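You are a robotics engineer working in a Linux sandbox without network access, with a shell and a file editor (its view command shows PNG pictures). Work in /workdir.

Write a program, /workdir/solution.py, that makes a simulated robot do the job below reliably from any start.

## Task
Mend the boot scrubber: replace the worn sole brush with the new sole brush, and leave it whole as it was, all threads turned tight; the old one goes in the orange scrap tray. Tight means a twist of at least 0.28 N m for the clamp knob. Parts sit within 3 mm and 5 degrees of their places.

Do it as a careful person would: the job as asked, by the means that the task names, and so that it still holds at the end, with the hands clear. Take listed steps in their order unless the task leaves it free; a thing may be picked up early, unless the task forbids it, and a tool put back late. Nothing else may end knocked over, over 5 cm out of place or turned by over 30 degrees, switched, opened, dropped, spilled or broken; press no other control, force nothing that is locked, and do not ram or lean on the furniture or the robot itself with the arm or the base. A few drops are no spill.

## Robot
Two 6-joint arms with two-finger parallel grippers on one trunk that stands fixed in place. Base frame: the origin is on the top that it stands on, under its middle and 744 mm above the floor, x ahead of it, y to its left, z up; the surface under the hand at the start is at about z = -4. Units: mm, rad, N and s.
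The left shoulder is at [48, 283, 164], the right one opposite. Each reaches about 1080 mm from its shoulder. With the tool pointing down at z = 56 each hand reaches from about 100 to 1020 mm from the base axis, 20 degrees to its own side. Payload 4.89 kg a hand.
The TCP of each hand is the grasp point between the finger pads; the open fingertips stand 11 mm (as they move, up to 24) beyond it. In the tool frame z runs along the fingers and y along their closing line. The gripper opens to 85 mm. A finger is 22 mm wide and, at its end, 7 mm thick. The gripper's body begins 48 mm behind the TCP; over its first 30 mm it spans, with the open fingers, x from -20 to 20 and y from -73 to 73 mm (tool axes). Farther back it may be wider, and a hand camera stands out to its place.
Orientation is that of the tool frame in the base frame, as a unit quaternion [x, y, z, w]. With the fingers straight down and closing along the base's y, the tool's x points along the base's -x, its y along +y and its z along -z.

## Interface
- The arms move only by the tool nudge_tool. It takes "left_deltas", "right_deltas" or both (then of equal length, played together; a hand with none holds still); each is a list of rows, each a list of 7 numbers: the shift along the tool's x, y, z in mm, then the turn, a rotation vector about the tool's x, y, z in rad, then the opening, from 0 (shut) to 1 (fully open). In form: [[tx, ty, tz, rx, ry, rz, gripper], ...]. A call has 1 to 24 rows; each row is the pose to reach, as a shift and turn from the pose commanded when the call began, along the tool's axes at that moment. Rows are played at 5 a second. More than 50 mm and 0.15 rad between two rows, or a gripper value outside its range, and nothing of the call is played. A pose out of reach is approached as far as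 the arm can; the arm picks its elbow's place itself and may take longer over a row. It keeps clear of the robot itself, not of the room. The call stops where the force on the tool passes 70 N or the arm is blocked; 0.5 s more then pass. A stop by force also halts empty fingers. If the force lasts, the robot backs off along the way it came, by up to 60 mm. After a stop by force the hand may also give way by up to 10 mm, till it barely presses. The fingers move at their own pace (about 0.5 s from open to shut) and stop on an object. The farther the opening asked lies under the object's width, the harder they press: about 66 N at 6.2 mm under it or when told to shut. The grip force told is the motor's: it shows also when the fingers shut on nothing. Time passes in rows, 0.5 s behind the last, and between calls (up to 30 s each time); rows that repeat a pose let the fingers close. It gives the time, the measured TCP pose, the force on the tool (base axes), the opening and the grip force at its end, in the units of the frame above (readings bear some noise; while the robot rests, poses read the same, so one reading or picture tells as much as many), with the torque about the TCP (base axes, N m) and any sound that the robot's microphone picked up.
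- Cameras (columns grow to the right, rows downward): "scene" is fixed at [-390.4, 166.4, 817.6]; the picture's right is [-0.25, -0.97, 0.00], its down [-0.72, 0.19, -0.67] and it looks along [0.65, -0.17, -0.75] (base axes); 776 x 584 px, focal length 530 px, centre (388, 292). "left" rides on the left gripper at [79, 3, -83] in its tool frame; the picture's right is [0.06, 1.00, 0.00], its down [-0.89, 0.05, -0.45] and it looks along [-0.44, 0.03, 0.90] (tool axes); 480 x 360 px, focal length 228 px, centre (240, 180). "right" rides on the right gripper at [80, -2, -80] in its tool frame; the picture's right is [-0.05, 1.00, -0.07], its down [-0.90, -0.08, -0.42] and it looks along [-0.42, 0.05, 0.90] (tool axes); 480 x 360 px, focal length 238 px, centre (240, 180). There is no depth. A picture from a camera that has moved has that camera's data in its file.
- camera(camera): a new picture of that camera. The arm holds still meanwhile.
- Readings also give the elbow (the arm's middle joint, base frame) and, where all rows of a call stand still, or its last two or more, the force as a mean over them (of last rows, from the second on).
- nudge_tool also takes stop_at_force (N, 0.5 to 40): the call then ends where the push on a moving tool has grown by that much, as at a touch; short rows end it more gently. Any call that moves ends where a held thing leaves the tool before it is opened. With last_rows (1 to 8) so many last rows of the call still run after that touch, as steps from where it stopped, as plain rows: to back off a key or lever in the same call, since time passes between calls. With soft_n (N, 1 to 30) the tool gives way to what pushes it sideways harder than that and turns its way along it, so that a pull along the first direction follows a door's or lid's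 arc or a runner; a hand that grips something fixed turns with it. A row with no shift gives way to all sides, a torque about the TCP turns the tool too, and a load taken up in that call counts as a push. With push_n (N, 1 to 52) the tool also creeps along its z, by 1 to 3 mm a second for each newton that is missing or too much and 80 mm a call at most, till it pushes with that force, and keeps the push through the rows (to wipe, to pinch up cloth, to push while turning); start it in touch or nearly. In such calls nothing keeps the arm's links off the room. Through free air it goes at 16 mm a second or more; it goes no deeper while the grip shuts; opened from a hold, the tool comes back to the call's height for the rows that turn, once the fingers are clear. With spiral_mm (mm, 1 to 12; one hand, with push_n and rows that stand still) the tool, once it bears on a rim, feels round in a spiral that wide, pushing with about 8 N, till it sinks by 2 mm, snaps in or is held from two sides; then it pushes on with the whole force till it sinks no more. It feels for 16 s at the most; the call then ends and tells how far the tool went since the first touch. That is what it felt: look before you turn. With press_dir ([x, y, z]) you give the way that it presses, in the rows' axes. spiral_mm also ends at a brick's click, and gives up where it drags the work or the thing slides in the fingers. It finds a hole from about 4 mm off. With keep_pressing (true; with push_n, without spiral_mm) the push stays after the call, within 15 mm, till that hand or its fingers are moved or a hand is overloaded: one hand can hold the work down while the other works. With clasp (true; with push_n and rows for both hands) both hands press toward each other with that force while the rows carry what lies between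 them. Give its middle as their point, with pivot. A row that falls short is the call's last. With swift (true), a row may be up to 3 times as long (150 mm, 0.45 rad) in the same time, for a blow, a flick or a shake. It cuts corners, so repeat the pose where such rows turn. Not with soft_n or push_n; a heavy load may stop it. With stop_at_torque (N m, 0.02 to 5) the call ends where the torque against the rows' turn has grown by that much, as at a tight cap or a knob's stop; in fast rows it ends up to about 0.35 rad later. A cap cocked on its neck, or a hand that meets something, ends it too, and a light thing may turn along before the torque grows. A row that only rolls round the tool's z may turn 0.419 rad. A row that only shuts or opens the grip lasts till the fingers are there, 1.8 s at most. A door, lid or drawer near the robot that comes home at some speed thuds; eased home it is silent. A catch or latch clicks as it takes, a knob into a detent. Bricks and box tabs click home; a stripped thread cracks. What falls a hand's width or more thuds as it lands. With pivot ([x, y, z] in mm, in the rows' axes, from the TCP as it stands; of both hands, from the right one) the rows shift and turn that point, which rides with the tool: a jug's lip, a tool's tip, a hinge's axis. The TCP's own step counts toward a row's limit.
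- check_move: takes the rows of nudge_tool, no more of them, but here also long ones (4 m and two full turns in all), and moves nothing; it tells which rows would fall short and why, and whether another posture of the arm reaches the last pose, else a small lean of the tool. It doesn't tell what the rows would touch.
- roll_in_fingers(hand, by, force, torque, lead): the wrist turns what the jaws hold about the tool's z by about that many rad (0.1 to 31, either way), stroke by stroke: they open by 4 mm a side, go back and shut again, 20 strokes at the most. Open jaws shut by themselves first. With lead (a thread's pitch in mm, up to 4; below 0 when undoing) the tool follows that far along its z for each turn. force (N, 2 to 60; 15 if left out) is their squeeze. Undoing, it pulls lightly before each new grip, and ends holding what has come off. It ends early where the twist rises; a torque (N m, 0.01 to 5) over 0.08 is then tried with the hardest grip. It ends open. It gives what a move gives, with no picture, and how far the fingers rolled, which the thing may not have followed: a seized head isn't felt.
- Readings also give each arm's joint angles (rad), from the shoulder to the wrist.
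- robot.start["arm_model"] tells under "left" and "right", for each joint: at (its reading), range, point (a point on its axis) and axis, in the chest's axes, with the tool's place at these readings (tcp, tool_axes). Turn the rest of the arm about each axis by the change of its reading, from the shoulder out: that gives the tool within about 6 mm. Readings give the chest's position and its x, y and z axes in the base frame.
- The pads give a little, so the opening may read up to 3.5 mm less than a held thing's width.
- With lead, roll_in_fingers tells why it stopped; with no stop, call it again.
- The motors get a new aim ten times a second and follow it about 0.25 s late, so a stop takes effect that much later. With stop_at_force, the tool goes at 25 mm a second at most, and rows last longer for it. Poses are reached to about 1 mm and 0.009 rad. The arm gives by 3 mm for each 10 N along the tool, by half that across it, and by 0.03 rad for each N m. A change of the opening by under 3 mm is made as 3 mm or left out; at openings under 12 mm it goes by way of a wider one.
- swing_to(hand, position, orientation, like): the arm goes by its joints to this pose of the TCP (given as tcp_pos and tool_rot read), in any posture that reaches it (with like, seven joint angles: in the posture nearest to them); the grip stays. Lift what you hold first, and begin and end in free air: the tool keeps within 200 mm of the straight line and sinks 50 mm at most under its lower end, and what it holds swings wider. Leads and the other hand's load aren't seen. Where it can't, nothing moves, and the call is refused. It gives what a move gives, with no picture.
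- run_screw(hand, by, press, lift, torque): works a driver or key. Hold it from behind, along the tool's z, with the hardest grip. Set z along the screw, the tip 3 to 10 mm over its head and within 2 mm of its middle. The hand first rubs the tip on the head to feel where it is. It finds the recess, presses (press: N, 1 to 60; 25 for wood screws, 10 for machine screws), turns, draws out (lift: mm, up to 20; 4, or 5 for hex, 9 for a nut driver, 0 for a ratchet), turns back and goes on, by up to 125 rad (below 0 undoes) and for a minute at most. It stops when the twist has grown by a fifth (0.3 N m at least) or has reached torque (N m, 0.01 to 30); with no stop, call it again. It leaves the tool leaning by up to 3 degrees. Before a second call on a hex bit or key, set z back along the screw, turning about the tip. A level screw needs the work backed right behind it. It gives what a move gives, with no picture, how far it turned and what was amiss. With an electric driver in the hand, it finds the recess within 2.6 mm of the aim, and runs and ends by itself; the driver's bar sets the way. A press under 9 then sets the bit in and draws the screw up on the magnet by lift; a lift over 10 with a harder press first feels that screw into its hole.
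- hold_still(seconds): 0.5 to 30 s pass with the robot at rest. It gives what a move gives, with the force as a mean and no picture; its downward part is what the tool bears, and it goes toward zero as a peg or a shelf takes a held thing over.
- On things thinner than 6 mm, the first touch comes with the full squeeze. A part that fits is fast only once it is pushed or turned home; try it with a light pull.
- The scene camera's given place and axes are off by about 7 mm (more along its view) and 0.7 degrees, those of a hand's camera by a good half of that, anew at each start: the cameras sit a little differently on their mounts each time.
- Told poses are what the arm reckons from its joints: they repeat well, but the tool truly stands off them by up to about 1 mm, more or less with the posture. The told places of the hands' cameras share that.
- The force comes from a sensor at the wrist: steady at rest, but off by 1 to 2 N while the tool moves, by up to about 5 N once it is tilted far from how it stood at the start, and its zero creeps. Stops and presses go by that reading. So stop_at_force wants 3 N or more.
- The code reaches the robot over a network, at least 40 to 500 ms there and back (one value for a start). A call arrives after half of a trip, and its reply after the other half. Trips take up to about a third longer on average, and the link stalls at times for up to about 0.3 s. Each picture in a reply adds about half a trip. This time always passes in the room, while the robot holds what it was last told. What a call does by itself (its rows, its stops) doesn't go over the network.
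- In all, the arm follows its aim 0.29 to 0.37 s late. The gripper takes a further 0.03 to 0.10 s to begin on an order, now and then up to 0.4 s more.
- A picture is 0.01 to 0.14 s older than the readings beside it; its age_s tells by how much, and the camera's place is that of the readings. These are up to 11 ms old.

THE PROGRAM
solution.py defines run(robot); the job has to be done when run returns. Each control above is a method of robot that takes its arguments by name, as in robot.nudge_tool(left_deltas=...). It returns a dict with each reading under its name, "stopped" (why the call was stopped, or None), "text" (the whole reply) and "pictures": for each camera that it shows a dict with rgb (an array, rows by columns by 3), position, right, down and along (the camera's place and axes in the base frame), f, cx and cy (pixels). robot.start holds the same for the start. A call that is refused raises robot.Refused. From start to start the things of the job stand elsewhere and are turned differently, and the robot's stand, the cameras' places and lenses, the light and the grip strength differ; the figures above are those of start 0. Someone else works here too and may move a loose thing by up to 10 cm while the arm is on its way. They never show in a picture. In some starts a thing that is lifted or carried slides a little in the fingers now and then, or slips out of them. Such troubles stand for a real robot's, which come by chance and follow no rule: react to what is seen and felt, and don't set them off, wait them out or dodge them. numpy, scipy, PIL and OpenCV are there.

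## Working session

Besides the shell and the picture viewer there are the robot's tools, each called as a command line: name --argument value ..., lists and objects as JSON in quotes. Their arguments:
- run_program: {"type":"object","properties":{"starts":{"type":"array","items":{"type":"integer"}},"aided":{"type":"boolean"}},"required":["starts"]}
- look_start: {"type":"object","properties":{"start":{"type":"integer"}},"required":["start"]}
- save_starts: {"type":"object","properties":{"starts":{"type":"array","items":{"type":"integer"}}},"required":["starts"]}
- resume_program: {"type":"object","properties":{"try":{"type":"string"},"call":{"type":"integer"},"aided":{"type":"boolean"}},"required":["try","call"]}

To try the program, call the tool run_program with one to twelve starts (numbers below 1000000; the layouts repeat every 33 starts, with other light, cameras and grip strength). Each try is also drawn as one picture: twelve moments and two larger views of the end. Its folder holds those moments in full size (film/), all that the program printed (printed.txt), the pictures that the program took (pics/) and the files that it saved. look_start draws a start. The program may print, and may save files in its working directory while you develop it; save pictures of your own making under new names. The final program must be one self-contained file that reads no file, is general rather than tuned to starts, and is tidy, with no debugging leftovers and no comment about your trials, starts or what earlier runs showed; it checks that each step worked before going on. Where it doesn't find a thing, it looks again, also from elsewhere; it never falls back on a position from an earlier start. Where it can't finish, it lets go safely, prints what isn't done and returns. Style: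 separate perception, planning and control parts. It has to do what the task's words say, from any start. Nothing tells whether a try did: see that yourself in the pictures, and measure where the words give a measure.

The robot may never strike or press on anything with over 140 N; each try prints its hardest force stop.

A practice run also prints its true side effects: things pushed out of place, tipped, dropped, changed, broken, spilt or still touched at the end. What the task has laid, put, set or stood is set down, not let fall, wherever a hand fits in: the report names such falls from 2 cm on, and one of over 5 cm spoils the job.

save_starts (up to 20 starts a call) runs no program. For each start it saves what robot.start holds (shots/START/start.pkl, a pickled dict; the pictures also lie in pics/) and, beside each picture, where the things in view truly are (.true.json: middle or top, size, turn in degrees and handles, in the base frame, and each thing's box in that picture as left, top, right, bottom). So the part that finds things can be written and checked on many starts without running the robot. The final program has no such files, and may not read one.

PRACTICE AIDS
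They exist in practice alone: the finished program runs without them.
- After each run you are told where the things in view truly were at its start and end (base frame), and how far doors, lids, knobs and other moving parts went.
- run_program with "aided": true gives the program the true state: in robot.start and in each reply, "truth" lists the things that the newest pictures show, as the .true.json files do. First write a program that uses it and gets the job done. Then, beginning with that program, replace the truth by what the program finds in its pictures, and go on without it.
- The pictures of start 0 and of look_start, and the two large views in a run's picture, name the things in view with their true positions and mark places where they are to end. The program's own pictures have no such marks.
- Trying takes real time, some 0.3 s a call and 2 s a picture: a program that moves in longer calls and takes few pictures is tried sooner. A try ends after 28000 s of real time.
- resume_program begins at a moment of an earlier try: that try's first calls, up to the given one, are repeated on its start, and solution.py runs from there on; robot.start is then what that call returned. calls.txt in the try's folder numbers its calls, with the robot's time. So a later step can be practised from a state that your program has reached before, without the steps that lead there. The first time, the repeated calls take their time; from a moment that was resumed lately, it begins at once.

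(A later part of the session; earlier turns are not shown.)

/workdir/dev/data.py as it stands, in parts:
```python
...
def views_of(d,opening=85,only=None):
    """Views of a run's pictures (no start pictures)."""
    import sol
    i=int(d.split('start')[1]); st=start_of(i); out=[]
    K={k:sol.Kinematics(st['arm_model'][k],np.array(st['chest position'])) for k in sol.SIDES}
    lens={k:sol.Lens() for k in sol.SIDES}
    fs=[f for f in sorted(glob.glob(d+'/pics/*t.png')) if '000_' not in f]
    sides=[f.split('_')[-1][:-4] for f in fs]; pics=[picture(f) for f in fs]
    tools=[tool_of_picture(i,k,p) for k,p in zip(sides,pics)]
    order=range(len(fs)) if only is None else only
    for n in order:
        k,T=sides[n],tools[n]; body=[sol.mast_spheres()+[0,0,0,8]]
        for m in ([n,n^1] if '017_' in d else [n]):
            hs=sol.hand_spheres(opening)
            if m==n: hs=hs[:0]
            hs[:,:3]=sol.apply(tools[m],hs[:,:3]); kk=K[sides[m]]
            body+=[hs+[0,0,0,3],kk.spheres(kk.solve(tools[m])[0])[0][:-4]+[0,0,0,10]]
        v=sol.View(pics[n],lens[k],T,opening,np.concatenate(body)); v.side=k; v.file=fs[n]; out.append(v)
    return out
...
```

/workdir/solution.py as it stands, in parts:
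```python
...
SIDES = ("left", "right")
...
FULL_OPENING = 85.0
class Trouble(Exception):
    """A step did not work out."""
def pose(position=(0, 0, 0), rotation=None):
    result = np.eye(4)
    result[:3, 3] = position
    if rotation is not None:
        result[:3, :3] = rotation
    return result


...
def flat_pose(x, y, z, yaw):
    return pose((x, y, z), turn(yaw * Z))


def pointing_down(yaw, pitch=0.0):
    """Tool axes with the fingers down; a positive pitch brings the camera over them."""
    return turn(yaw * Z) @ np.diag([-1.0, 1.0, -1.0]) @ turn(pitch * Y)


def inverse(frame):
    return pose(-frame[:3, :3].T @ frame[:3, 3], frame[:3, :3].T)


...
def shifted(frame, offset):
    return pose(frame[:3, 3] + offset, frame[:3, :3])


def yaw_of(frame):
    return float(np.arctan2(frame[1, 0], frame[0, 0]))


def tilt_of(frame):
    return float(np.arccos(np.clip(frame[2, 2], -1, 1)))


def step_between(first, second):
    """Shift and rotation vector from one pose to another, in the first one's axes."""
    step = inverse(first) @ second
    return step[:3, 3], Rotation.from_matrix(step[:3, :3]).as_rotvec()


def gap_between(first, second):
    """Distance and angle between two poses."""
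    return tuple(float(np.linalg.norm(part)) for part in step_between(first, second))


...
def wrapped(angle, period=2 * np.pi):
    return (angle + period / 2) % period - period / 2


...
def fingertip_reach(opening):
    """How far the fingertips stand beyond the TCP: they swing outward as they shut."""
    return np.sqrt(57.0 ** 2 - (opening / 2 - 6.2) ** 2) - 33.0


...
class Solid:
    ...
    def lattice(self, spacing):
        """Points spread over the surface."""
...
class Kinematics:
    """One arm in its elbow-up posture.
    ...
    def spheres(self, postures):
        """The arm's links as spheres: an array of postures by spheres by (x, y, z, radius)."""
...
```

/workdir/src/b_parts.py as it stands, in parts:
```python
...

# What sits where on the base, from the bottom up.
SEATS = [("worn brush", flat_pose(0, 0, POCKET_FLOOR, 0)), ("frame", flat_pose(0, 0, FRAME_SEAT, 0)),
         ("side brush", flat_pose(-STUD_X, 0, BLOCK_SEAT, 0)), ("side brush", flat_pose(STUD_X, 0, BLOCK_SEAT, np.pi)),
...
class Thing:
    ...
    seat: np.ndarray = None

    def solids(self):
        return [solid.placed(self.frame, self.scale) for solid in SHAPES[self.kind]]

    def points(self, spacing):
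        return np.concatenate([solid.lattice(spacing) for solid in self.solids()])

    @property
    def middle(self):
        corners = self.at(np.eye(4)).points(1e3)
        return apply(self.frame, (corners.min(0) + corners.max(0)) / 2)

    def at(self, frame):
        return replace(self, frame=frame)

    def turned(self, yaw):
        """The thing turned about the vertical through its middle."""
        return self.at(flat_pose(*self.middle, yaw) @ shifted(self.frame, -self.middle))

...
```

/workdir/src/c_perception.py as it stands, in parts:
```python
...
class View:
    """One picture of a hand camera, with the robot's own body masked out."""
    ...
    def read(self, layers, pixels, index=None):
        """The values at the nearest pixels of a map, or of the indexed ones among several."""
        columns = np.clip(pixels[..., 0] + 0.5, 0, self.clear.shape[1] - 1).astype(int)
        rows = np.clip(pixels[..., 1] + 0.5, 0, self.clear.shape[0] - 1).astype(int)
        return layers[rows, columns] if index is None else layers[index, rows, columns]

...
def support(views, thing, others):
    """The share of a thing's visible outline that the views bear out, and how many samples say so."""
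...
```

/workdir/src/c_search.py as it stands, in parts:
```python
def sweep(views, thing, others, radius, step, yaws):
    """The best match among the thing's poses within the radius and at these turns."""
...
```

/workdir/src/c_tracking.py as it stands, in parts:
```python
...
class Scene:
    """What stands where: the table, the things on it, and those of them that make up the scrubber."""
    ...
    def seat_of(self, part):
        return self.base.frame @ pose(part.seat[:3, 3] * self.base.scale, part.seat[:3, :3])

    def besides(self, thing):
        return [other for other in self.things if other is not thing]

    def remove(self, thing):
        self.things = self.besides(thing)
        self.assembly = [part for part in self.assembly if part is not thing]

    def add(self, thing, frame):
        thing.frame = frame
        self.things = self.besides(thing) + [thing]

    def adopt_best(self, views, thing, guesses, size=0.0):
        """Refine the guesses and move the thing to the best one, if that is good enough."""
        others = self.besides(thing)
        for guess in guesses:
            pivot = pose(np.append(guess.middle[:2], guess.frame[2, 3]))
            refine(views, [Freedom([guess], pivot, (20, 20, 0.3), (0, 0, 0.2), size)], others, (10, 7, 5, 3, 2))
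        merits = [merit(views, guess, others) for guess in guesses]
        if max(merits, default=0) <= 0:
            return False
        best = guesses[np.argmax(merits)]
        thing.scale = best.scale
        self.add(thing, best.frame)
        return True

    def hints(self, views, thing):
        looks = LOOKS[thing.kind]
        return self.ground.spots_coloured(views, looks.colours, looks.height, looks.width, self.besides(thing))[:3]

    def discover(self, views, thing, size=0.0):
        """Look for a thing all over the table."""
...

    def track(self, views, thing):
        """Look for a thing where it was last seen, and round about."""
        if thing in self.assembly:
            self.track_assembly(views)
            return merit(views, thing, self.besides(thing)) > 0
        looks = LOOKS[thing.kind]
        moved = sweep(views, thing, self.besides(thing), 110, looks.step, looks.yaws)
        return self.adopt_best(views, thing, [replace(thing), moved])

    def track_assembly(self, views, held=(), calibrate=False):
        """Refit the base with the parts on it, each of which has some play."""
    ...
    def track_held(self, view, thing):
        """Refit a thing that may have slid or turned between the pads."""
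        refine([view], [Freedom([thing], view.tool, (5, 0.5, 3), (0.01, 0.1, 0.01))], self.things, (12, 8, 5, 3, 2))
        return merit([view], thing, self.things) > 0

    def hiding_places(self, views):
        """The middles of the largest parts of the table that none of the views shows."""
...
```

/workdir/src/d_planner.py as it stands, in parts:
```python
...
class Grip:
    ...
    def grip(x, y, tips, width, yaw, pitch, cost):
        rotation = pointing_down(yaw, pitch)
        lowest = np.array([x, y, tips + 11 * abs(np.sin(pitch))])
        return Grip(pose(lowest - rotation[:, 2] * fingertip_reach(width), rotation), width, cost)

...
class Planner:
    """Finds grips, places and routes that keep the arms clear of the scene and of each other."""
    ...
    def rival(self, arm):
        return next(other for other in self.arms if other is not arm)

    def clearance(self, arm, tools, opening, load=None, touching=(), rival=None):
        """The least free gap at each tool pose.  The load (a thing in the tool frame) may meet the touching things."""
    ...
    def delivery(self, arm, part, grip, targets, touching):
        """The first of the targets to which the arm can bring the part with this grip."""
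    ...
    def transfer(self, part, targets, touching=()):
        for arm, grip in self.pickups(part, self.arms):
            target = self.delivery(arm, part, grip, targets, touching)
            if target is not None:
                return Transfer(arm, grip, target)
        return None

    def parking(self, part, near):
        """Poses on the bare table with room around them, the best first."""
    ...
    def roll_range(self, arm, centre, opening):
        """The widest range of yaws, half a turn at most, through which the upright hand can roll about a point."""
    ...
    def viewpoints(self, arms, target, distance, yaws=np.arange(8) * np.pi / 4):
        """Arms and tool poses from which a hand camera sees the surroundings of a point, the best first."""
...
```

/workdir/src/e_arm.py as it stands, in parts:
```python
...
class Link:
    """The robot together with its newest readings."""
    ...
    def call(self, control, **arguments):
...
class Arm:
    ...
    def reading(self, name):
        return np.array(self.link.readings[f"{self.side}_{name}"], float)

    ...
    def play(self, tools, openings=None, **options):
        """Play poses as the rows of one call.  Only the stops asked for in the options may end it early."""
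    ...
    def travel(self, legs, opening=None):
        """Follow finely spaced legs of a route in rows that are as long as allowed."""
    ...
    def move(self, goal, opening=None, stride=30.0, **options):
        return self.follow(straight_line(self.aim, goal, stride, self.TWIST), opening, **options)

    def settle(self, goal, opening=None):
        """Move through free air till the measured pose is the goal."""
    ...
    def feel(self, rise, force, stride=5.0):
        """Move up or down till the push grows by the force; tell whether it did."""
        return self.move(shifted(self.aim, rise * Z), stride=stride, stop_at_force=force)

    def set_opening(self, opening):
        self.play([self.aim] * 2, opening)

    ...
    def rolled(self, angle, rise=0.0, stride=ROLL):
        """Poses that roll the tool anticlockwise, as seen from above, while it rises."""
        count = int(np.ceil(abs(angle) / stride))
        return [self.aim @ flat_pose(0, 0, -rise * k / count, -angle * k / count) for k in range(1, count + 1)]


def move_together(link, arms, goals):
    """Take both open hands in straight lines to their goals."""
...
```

```bash
cd /workdir; python3 - <<'E'
s=open('src/b_parts.py').read()
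s=s.replace('''    @property
    def middle''','''    def hull_points(self):
        return np.concatenate([solid.lattice(18) for solid in self.solids() if solid.half[:2].max() > 10])

    @property
    def middle''')
open('src/b_parts.py','w').write(s)
E
cat > src/f_skills.py <<'E'
LEAD = 1.25 / (2 * np.pi)
THREAD_TURNS = 8
TIGHT = 0.48


def squeeze(arm, grip):
    """Shut the fingers and check that they hold what was meant."""
    arm.set_opening(0.0)
    if not max(grip.width - 5, 0.8) < arm.width < grip.width + 4:
        arm.set_opening(grip.opening)
        raise Trouble("the fingers did not close on the part")


def lower_onto(arm, height, force, slack):
    """Lower the tool to a height, slowly at the end and at most by the slack beyond; tell whether it met something."""
    above = arm.aim[2, 3] - height
    if above > 10 and arm.feel(8 - above, force + 2):
        return True
    return arm.feel(height - slack - arm.aim[2, 3], force, stride=2.0)


def insert(arm, seat, handling, spiral):
    """Lower a held part into its seat, feeling round for the way in where it bears on a rim or a stud."""
    for _ in range(3):
        lower_onto(arm, seat[2, 3], handling.weight + 5, 8)
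        if arm.tool[2, 3] < seat[2, 3] + 5:
            return
        down = (arm.aim[:3, :3].T @ -Z).tolist()
        arm.play([arm.aim] * 2, push_n=handling.weight + 7, spiral_mm=spiral, press_dir=down)
        if arm.tool[2, 3] < seat[2, 3] + 5:
            return
        if arm.tool[2, 3] > seat[2, 3] + handling.depth - 3:
            break
    raise Trouble(f"the {arm.load.kind} did not go into its place")


class KnobTurner:
    """Turns a knob on its stud in strokes, and keeps the hand centred on it by the force that it feels."""

    def __init__(self, arm, grip, yaws, free_force):
        self.arm, self.grip, self.yaws, self.free_force = arm, grip, yaws, free_force
        self.light = grip.width - 4.5

    @property
    def yaw(self):
        return np.mean(self.yaws) + wrapped(yaw_of(self.arm.aim) + np.pi - np.mean(self.yaws))

    def regrip(self, yaw, opening):
        """Let go, roll to the yaw, take hold again and give way to any side force."""
        arm = self.arm
        back = [arm.aim] + arm.rolled(yaw - self.yaw)
        reply = arm.play(back + back[-1:] * 4, [self.grip.opening - 4] * (len(back) + 1) + [opening] * 3)
        if abs(arm.width - self.grip.width) > 6:
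            raise Trouble("the knob is not between the fingers")
        push = (reply[f"{arm.side}_mean force"] - self.free_force) * (1, 1, 0)
        if np.linalg.norm(push) > 2.5:
            arm.play([shifted(arm.aim, np.clip(0.12 * push, -1.5, 1.5))])

    def holds_fast(self):
        """Whether the thread holds the knob against a light pull."""
        arm, rest = self.arm, self.arm.aim
        pull = self.free_force[2] - arm.play([shifted(rest, 3 * Z)] * 3)[f"{arm.side}_mean force"][2]
        fast = pull > 4 or arm.feel(3, 4, stride=1.5)
        arm.play([rest])
        return fast

    def undo(self):
        arm, (low, high) = self.arm, self.yaws
        turned = 0.0
        while turned < 2 * THREAD_TURNS * 2 * np.pi:
            stubborn = turned == 0 or turned > THREAD_TURNS * 2 * np.pi
            angle = high - low if turned else min(high - low, 1.0)
            self.regrip(low, 0.0 if stubborn else self.light)
            arm.play(arm.rolled(angle, LEAD * angle, 0.2 if stubborn else Arm.ROLL))
            turned += angle
            if turned > 5 * np.pi and not self.holds_fast():
                return
        raise Trouble("a knob does not come off its stud")

    def run_down(self):
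        """Turn the knob clockwise till it begins to bite."""
        arm, (low, high) = self.arm, self.yaws
        turned = 0.0
        while turned < THREAD_TURNS * 2 * np.pi:
            if self.yaw - low < 0.3:
                self.regrip(high, self.light)
            start = self.yaw
            stopped = arm.play(arm.rolled(low - start, LEAD * (low - start), 0.3), stop_at_torque=0.12)["stopped"]
            turned += max(start - self.yaw, 0.3)
            if stopped and self.tighten():
                return
        raise Trouble("a knob does not come tight")

    def twist(self):
        return np.median([self.link_torque() for _ in range(3)])

    def link_torque(self):
        self.arm.play([self.arm.aim])
        return self.arm.reading("torque")[2]

    def tighten(self):
        """Turn on in small steps; tell whether the knob came tight."""
        arm, (low, high) = self.arm, self.yaws
        self.regrip(high, self.grip.width - 6)
        for _ in range(14):
            if self.yaw - low < 0.1:
                self.regrip(high, self.grip.width - 6)
            arm.play(arm.rolled(-0.08))
            if arm.reading("torque")[2] > TIGHT and self.twist() > TIGHT - 0.04:
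                return True
        return False


E
cat > src/g_job.py <<'E'
class Mender:
    """Does the job: takes the scrubber apart, swaps the sole brush and builds it up again."""
    SURVEY = (((330, 170, 390), 0.0), ((250, 230, 410), 0.45))

    def __init__(self, robot):
        self.link = Link(robot)
        self.arms = [Arm(self.link, side) for side in SIDES]
        self.scene = self.planner = None

    # Looking

    def look(self, arm):
        picture = self.link.call("camera", camera=arm.side)["pictures"][arm.side]
        body = np.concatenate([other.body()[:Kinematics.FOREARM if other is arm else None] for other in self.arms])
        return View(picture, arm.lens, arm.tool, arm.width, body + (0, 0, 0, 11))

    def look_at(self, target, distance, arms=None, **options):
        """Take a free hand to where it sees the target, and a picture from there; None if there is no such place."""
        arms = [arm for arm in arms or self.arms if arm.load is None]
        for arm, tool, sight in self.planner.viewpoints(arms, target, distance, **options)[:4]:
            if self.go(arm, tool, FULL_OPENING, sight):
                return self.look(arm)
        return None

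    def survey(self):
        """Find the table and the things on it, and calibrate both hand cameras on the scrubber."""
        move_together(self.link, self.arms, [shifted(arm.tool, max(400 - arm.tool[2, 3], 0) * Z) for arm in self.arms])
        views = []
        for position, pitch in self.SURVEY:
            move_together(self.link, self.arms, [pose(np.multiply(position, (1, arm.kinematics.sign, 1)), pointing_down(0, pitch))
                                                 for arm in self.arms])
            views += [self.look(arm) for arm in self.arms]
        scene = self.scene = Scene(views)
        self.planner = Planner(scene, self.arms)
        tray, brush = Thing("tray", np.eye(4)), Thing("new brush", np.eye(4))
        scene.discover(views, tray, size=0.05)
        for arm, yaws in itertools.product(self.arms, ((1.2, 1.6, 2.0), (-1.2, -1.6, -2.0))):
            views += filter(None, [self.look_at(scene.base.middle, 240, [arm], yaws=yaws)])
        scene.track_assembly(views[2:], calibrate=True)
        brush.scale = scene.base.scale
        for thing in (tray, brush):
            self.find(thing, views)
        return tray, brush

    def find(self, thing, views):
        """Find a thing in these views, or else look closer at likely and at hidden places."""
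        scene, views, visited = self.scene, list(views), []
        for _ in range(10):
            if views and scene.discover(views, thing):
                return
            spots = [*(scene.hints(views, thing) if views else ()), *scene.hiding_places(views)]
            spots = [spot for spot in spots if all(np.linalg.norm(spot - other) > 60 for other in visited)]
            if not spots:
                break
            visited.append(spots[0])
            views += filter(None, [self.look_at(spots[0], 330)])
        raise Trouble(f"the {thing.kind} is nowhere to be seen")

    # Moving parts

    def go(self, arm, goal, opening, reserved):
        """Take a hand to the goal, with the other arm out of its way; tell whether there was a way."""
        journey = self.planner.journey(arm, goal, arm.width if arm.load else opening, reserved)
        if journey is not None:
            self.planner.rival(arm).travel(journey[0])
            arm.travel(journey[1], opening)
        return journey is not None

    def hover(self, arm, tool, height, opening):
        """Take a hand to this height above a pose."""
        above = shifted(tool, height * Z)
        reserved = np.concatenate([*arm.spheres([tool, above], FULL_OPENING, arm.load)[0], [(*tool[:3, 3] + 90 * Z, 100)]])
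        if not self.go(arm, above, opening, reserved):
            raise Trouble(f"there is no free way for the {arm.side} arm")

    def take(self, part, arm, grip):
        """Grip a part and lift it clear; a knob on its stud is unscrewed first."""
        scene, planner, handling = self.scene, self.planner, HANDLING[part.kind]
        tool, mounted = part.frame @ grip.tool, part in scene.assembly
        wide = planner.clearance(arm, [shifted(tool, handling.hover * Z)], FULL_OPENING).min() > 5
        self.hover(arm, tool, handling.hover, FULL_OPENING if wide else grip.opening)
        if not scene.track([self.look(arm)], part):
            raise Trouble(f"the {part.kind} is not where it was")
        part.frame = min(part.alike(), key=lambda frame: gap_between(frame @ grip.tool, tool)[1])
        goal = pose((part.frame @ grip.tool)[:3, 3], tool[:3, :3]) if part.kind == "knob" else part.frame @ grip.tool
        if np.dot(gap_between(goal, tool), (1, 80)) > 12:
            raise Trouble(f"the {part.kind} has been moved")
        clear = part.points(1e3)[:, 2].max() + 8 + fingertip_reach(grip.opening) - goal[2, 3]
        arm.settle(shifted(goal, clear * Z), grip.opening)
        free_force = arm.reading("force")
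        if arm.feel(-clear, 7):
            raise Trouble(f"the fingers met something on their way to the {part.kind}")
        if mounted and part.kind == "knob":
            KnobTurner(arm, grip, self.turning_range(arm, part, grip), free_force).undo()
        squeeze(arm, grip)
        scene.remove(part)
        arm.load = part.at(inverse(grip.tool))
        lifted = shifted(arm.aim, handling.hover * Z)
        if mounted and arm.feel(handling.depth * part.scale + 4, handling.weight + 25):
            raise Trouble(f"the {part.kind} sticks")
        arm.move(lifted)

    def turning_range(self, arm, knob, grip):
        low, high = self.planner.roll_range(arm, arm.aim[:3, 3], grip.opening)
        if high - low < 0.5:
            raise Trouble("there is no room to turn the knob")
        return low, high

    def put(self, part, arm, grip, places, host):
        """Bring the held part to one of its places and let go of it there."""
        scene, handling = self.scene, HANDLING[part.kind]
        mounting = host is scene.base
        touching = scene.assembly if mounting else [host]
        for _ in range(3):
            held = replace(grip, tool=inverse(arm.load.frame))
            target = self.planner.delivery(arm, part, held, places(), touching)
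            if target is None:
                raise Trouble(f"the {part.kind} cannot be put down with this grip")
            self.hover(arm, target @ held.tool, handling.hover, 0.0)
            view, carried = self.look(arm), arm.load.at(arm.tool @ arm.load.frame)
            if arm.width < max(grip.width - 6, 0.8):
                raise Trouble(f"the {part.kind} slipped out of the fingers")
            if scene.track_held(view, carried):
                arm.load = part.at(inverse(arm.tool) @ carried.frame)
            if host is None:
                break
            before = host.frame
            if mounting:
                scene.track_assembly([view], [carried])
            else:
                scene.track([view], host, [carried])
            target = host.frame @ inverse(before) @ target
            if np.dot(gap_between(before, host.frame), (1, 100)) < 10:
                break
        tool = target @ inverse(arm.load.frame)
        arm.settle(shifted(tool, (handling.depth * part.scale + 8 if mounting else 45) * Z))
        free_force = arm.reading("force")
        if mounting:
            insert(arm, tool, handling, 6)
        elif not lower_onto(arm, tool[2, 3], handling.weight + 3, 10) or arm.tool[2, 3] > tool[2, 3] + 8:
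            raise Trouble(f"the {part.kind} found no proper footing")
        scene.add(part, target)
        arm.load = None
        if mounting:
            scene.assembly.append(part)
            if part.kind == "knob":
                KnobTurner(arm, grip, self.turning_range(arm, part, grip), free_force).run_down()
        arm.set_opening(grip.opening - 4)
        arm.move(shifted(arm.aim, handling.hover * Z))
        if not scene.track([self.look(arm)], part):
            raise Trouble(f"the {part.kind} is not where it was put")

    def bring(self, part, places, host=None):
        """Move a part to one of its places, on the host or else on the table; try again after trouble."""
        scene = self.scene
        for attempt in range(2):
            try:
                plan = self.planner.transfer(part, places(), scene.assembly if host is scene.base else [host])
                if plan is None:
                    raise Trouble(f"no hand can move the {part.kind}")
                self.take(part, plan.arm, plan.grip)
                self.put(part, plan.arm, plan.grip, places, host)
                return
            except Trouble as trouble:
                print(f"Trouble: {trouble}.")
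                if "moved" not in str(trouble):
                    raise
        raise Trouble(f"the {part.kind} could not be moved")

    def park(self, part):
        origin = part.frame[:3, 3]
        self.bring(part, lambda: self.planner.parking(part, origin))

    def scrap(self, part, tray):
        self.bring(part, lambda: [tray.frame @ flat_pose(0, y, 4, yaw) for y in (0, -12, 12) for yaw in (-np.pi / 2, np.pi / 2)], tray)

    def mount(self, part):
        lift = 7 * (part.kind == "knob")
        self.bring(part, lambda: part.at(shifted(self.scene.seat_of(part), lift * Z)).alike(), self.scene.base)

    def mend(self):
        tray, new = self.survey()
        worn, *cover = self.scene.assembly[1:]
        new.seat = worn.seat
        for part in reversed(cover):
            self.park(part)
        self.scrap(worn, tray)
        for part in (new, *cover):
            self.mount(part)


def run(robot):
    try:
        Mender(robot).mend()
    except Trouble as trouble:
        print(f"Not done: {trouble}.")
E
python3 - <<'E'
s=open('/workdir/src/b_parts.py').read()
s=s.replace('''    def turned(''','''    def alike(self):
        """The poses in which the thing looks and fits as it does now."""
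        count = SYMMETRY.get(self.kind, 1)
        return [self.frame @ flat_pose(0, 0, 0, 2 * np.pi * k / count) for k in range(count)]

    def turned(''')
s=s.replace('''
# What sits where''','''SYMMETRY = {"knob": 6, "worn brush": 2, "new brush": 2, "tray": 2}

# What sits where''')
open('/workdir/src/b_parts.py','w').write(s)
s=open('/workdir/src/c_tracking.py').read()
s=s.replace('''guesses, size=0.0):
        """Refine the guesses and move the thing to the best one, if that is good enough."""
        others = self.besides(thing)''','''guesses, size=0.0, held=()):
        """Refine the guesses and move the thing to the best one, if that is good enough."""
        others = self.besides(thing) + list(held)''')
s=s.replace("def track(self, views, thing):","def track(self, views, thing, held=()):")
s=s.replace("sweep(views, thing, self.besides(thing), 110,","sweep(views, thing, self.besides(thing) + list(held), 110,")
s=s.replace("[replace(thing), moved])","[replace(thing), moved], held=held)")
s=s.replace("self.add(thing, best.frame)","self.add(thing, min(best.alike(), key=lambda frame: gap_between(frame, thing.frame)[1]))")
open('/workdir/src/c_tracking.py','w').write(s)
E
cat > dev/debug.py <<'E'


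# ---- development aids (appended by dev/build.py only) ----
import pickle as _pk, time as _tm, traceback as _tb
np.set_printoptions(precision=1, suppress=True, linewidth=200)
_LOG = []; _VIEWS = []; _S = {'n': 0, 'truth': [], 't': 0}
_NAME = {'base':'scrubber base','new brush':'new sole brush','worn brush':'worn sole brush','frame':'scraper frame','side brush':'side brush','knob':'clamp knob','tray':'scrap tray','leaflet':'scrubber leaflet'}
def _log(*a): _LOG.append(f"[{_S['n']} {_S['t']:.0f}s] " + ' '.join(str(x) for x in a))
_print = print
def print(*a): _log('PRINT', *a); _print(f"[{_S['n']}]", *a)
def _err(t):
    c = [x for x in _S['truth'] if x['name'] == _NAME.get(t.kind) and 'centre' in x]
    if not c: return f"{t.kind} at {t.middle} yaw {np.degrees(yaw_of(t.frame)):.1f} tilt {np.degrees(tilt_of(t.frame)):.1f}"
    x = min(c, key=lambda x: np.linalg.norm(x['centre'] - t.middle))
    return f"{t.kind} err {t.middle - x['centre']} yaw {np.degrees(wrapped(yaw_of(t.frame) - np.radians(x['yaw']), 2*np.pi/SYMMETRY.get(t.kind,1))):.1f} tilt {np.degrees(tilt_of(t.frame)):.1f}/{x.get('tilt')} true {x['centre']} {x['yaw']}"
def _wrap(cls, name, before=None, after=None):
    f = getattr(cls, name)
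    def g(self, *a, **k):
        if before: before(self, *a, **k)
        t = _tm.process_time(); r = f(self, *a, **k); _S['dt'] = _tm.process_time() - t
        if after: after(self, r, *a, **k)
        return r
    setattr(cls, name, g)
def _called(self, r, control, **k):
    _S['n'] += 1; _S['t'] = r.get('t', _S['t'])
    if control == 'camera':
        _S['truth'] = r.get('truth') or []; return
    for side in SIDES:
        if side + '_deltas' in k and control != 'check_move':
            rows = k[side + '_deltas']; o = {a: b for a, b in k.items() if 'deltas' not in a and a != 'press_dir'}
            extra = [l[:150] for l in r['text'].split('\n') if 'out of reach' in l or 'first touch' in l or 'ound' in l or 'heard' in l]
            _log('  .', side[0], len(rows), np.array(rows[-1][:3]), f"rz {rows[-1][5]:.2f} g {rows[-1][6]*85:.0f}", o or '', '->', r[side+'_tcp_pos'], 'F', r.get(side+'_mean force', r[side+'_force']), 'T', r[side+'_torque'], 'w', r[side+'_width'], r[side+'_grip_force'], (r['stopped'] or '')[:45], *extra)
_wrap(Link, 'call', after=_called)
_vi = View.__init__
def _view(self, picture, lens, tool, opening, body):
    _vi(self, picture, lens, tool, opening, body); self.n = _S['n']; _S['last'] = dict(n=_S['n'], picture={k: v for k, v in picture.items() if k != 'rgb'}, tool=tool, opening=opening, body=np.float32(body), error=lens.error.copy(), colour=lens.table_colour.copy(), truth=_S['truth'])
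View.__init__ = _view
def _looked(self, v, arm):
    d = _S['last']; d['side'] = arm.side; d['load'] = arm.load and (arm.load.kind, arm.load.frame, arm.load.scale)
    d['things'] = [(t.kind, t.frame, t.scale, t in self.scene.assembly) for t in self.scene.things] if self.scene else []
    d['tools'] = [a.tool for a in self.arms]
    _VIEWS.append(d); _log('look', arm.side)
_wrap(Mender, 'look', after=_looked)
_wrap(Scene, 'track', after=lambda s, r, v, t, *a, **k: _log('track', r, _err(t), 'sup %.2f %.0f' % support(v, t, s.besides(t))))
_wrap(Scene, 'discover', after=lambda s, r, v, t, *a, **k: _log('discover', r, _err(t), 'sup %.2f %.0f' % support(v, t, s.besides(t)), '%.1fs' % _S['dt']))
_wrap(Scene, 'track_assembly', after=lambda s, r, v, *a, **k: _log(' assembly', _err(s.base), 'len %.1f' % (290 * s.base.scale), 'sup %.2f %.0f' % support(v, s.base, s.besides(s.base))))
def _held0(s, v, t): _S['held'] = t.frame.copy(); _S['held0'] = _err(t)
_wrap(Scene, 'track_held', before=_held0, after=lambda s, r, v, t: _log('held', r, _err(t), '| moved', *(x * y for x, y in zip(step_between(v.tool, t.frame @ inverse(_S['held']) @ v.tool), (1, 57.3))), 'sup %.2f %.0f' % support([v], t, s.things), '| before', _S['held0'].split('true')[0]))
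_wrap(Planner, 'transfer', after=lambda s, r, p, *a, **k: _log('PLAN', p.kind, r and (r.arm.side, r.grip.tool[:3, 3], 'cost %.0f' % r.grip.cost, 'to', r.target[:3, 3]), '%.1fs' % _S['dt']))
_wrap(Planner, 'journey', after=lambda s, r, arm, goal, *a, **k: _log(' journey', arm.side, goal[:3, 3], r and [[len(l) for l in x] for x in r], '%.1fs' % _S['dt']))
_run = run
def run(robot):
    try: _run(robot)
    except Exception: _print(_tb.format_exc()[-900:])
    finally:
        open('log.txt', 'w').write('\n'.join(_LOG) + '\n'); _pk.dump(_VIEWS, open('views.pkl', 'wb'))
E
cat > dev/build.py <<'E'
"""python3 dev/build.py [final] [extra files]: join src/*.py into solution.py (with the logging unless 'final')."""
import glob, sys
text=''.join(open(f).read() for f in sorted(glob.glob('/workdir/src/*.py')))
if 'final' not in sys.argv: text+=open('/workdir/dev/debug.py').read()+''.join(open(f).read() for f in sys.argv[1:])
compile(text,'solution.py','exec'); open('/workdir/solution.py','w').write(text); print(text.count('\n'),'lines')
E
sed -i 's/body=\[sol.mast_spheres()+\[0,0,0,8\]\]/body=[]/; s/kk.spheres(kk.solve(tools\[m\])\[0\])\[0\]\[:-4\]/kk.spheres(kk.solve(tools[m])[0],np.zeros((0,4)))[0][:-4]/' dev/data.py
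python3 dev/build.py
```

```text
1562 lines
```

run_program --starts '[1]' --aided true

```text
start 1: the program ran to its end; ended at 157 s after 63 calls; force stops 0; side effects: bs knob1 is still touched; picture: runs/020_start1/film.png
truly, at the start (base frame, mm): scrubber base middle [283.0, -62.0, 63.0], turned -105.0 degrees; new sole brush middle [320.0, -336.0, 17.0], turned -8.0 degrees; scraper frame middle [283.0, -62.0, 42.0], turned -105.0 degrees; side brush middle [306.0, 27.0, 69.0], turned -105.0 degrees; side brush middle [260.0, -150.0, 69.0], turned 75.0 degrees; clamp knob middle [311.0, 45.0, 125.0], turned 71.0 degrees; clamp knob middle [255.0, -169.0, 125.0], turned 100.0 degrees; worn sole brush middle [283.0, -62.0, 30.0], turned -105.0 degrees; orange scrap tray top [468.0, 198.0, 0.0], turned -92.0 degrees; scrubber leaflet middle [617.0, -165.0, 135.0], turned -94.0 degrees; scrap tray middle [468.0, 198.0, 13.0], turned -92.0 degrees
truly, at the end (base frame, mm): scrubber base middle [282.0, -62.0, 63.0], turned -105.0 degrees; new sole brush middle [320.0, -336.0, 17.0], turned -8.0 degrees; scraper frame middle [282.0, -62.0, 42.0], turned -105.0 degrees; side brush middle [306.0, 26.0, 69.0], turned -105.0 degrees; side brush middle [259.0, -150.0, 69.0], turned 75.0 degrees; clamp knob middle [311.0, 45.0, 125.0], turned 71.0 degrees; clamp knob middle [254.0, -169.0, 131.0], turned 79.0 degrees; worn sole brush middle [282.0, -62.0, 30.0], turned -105.0 degrees; scrubber leaflet middle [617.0, -165.0, 135.0], turned -94.0 degrees; scrap tray middle [468.0, 198.0, 13.0], turned -92.0 degrees
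[63] Trouble: the knob sticks.
[63] Not done: the knob sticks.
```

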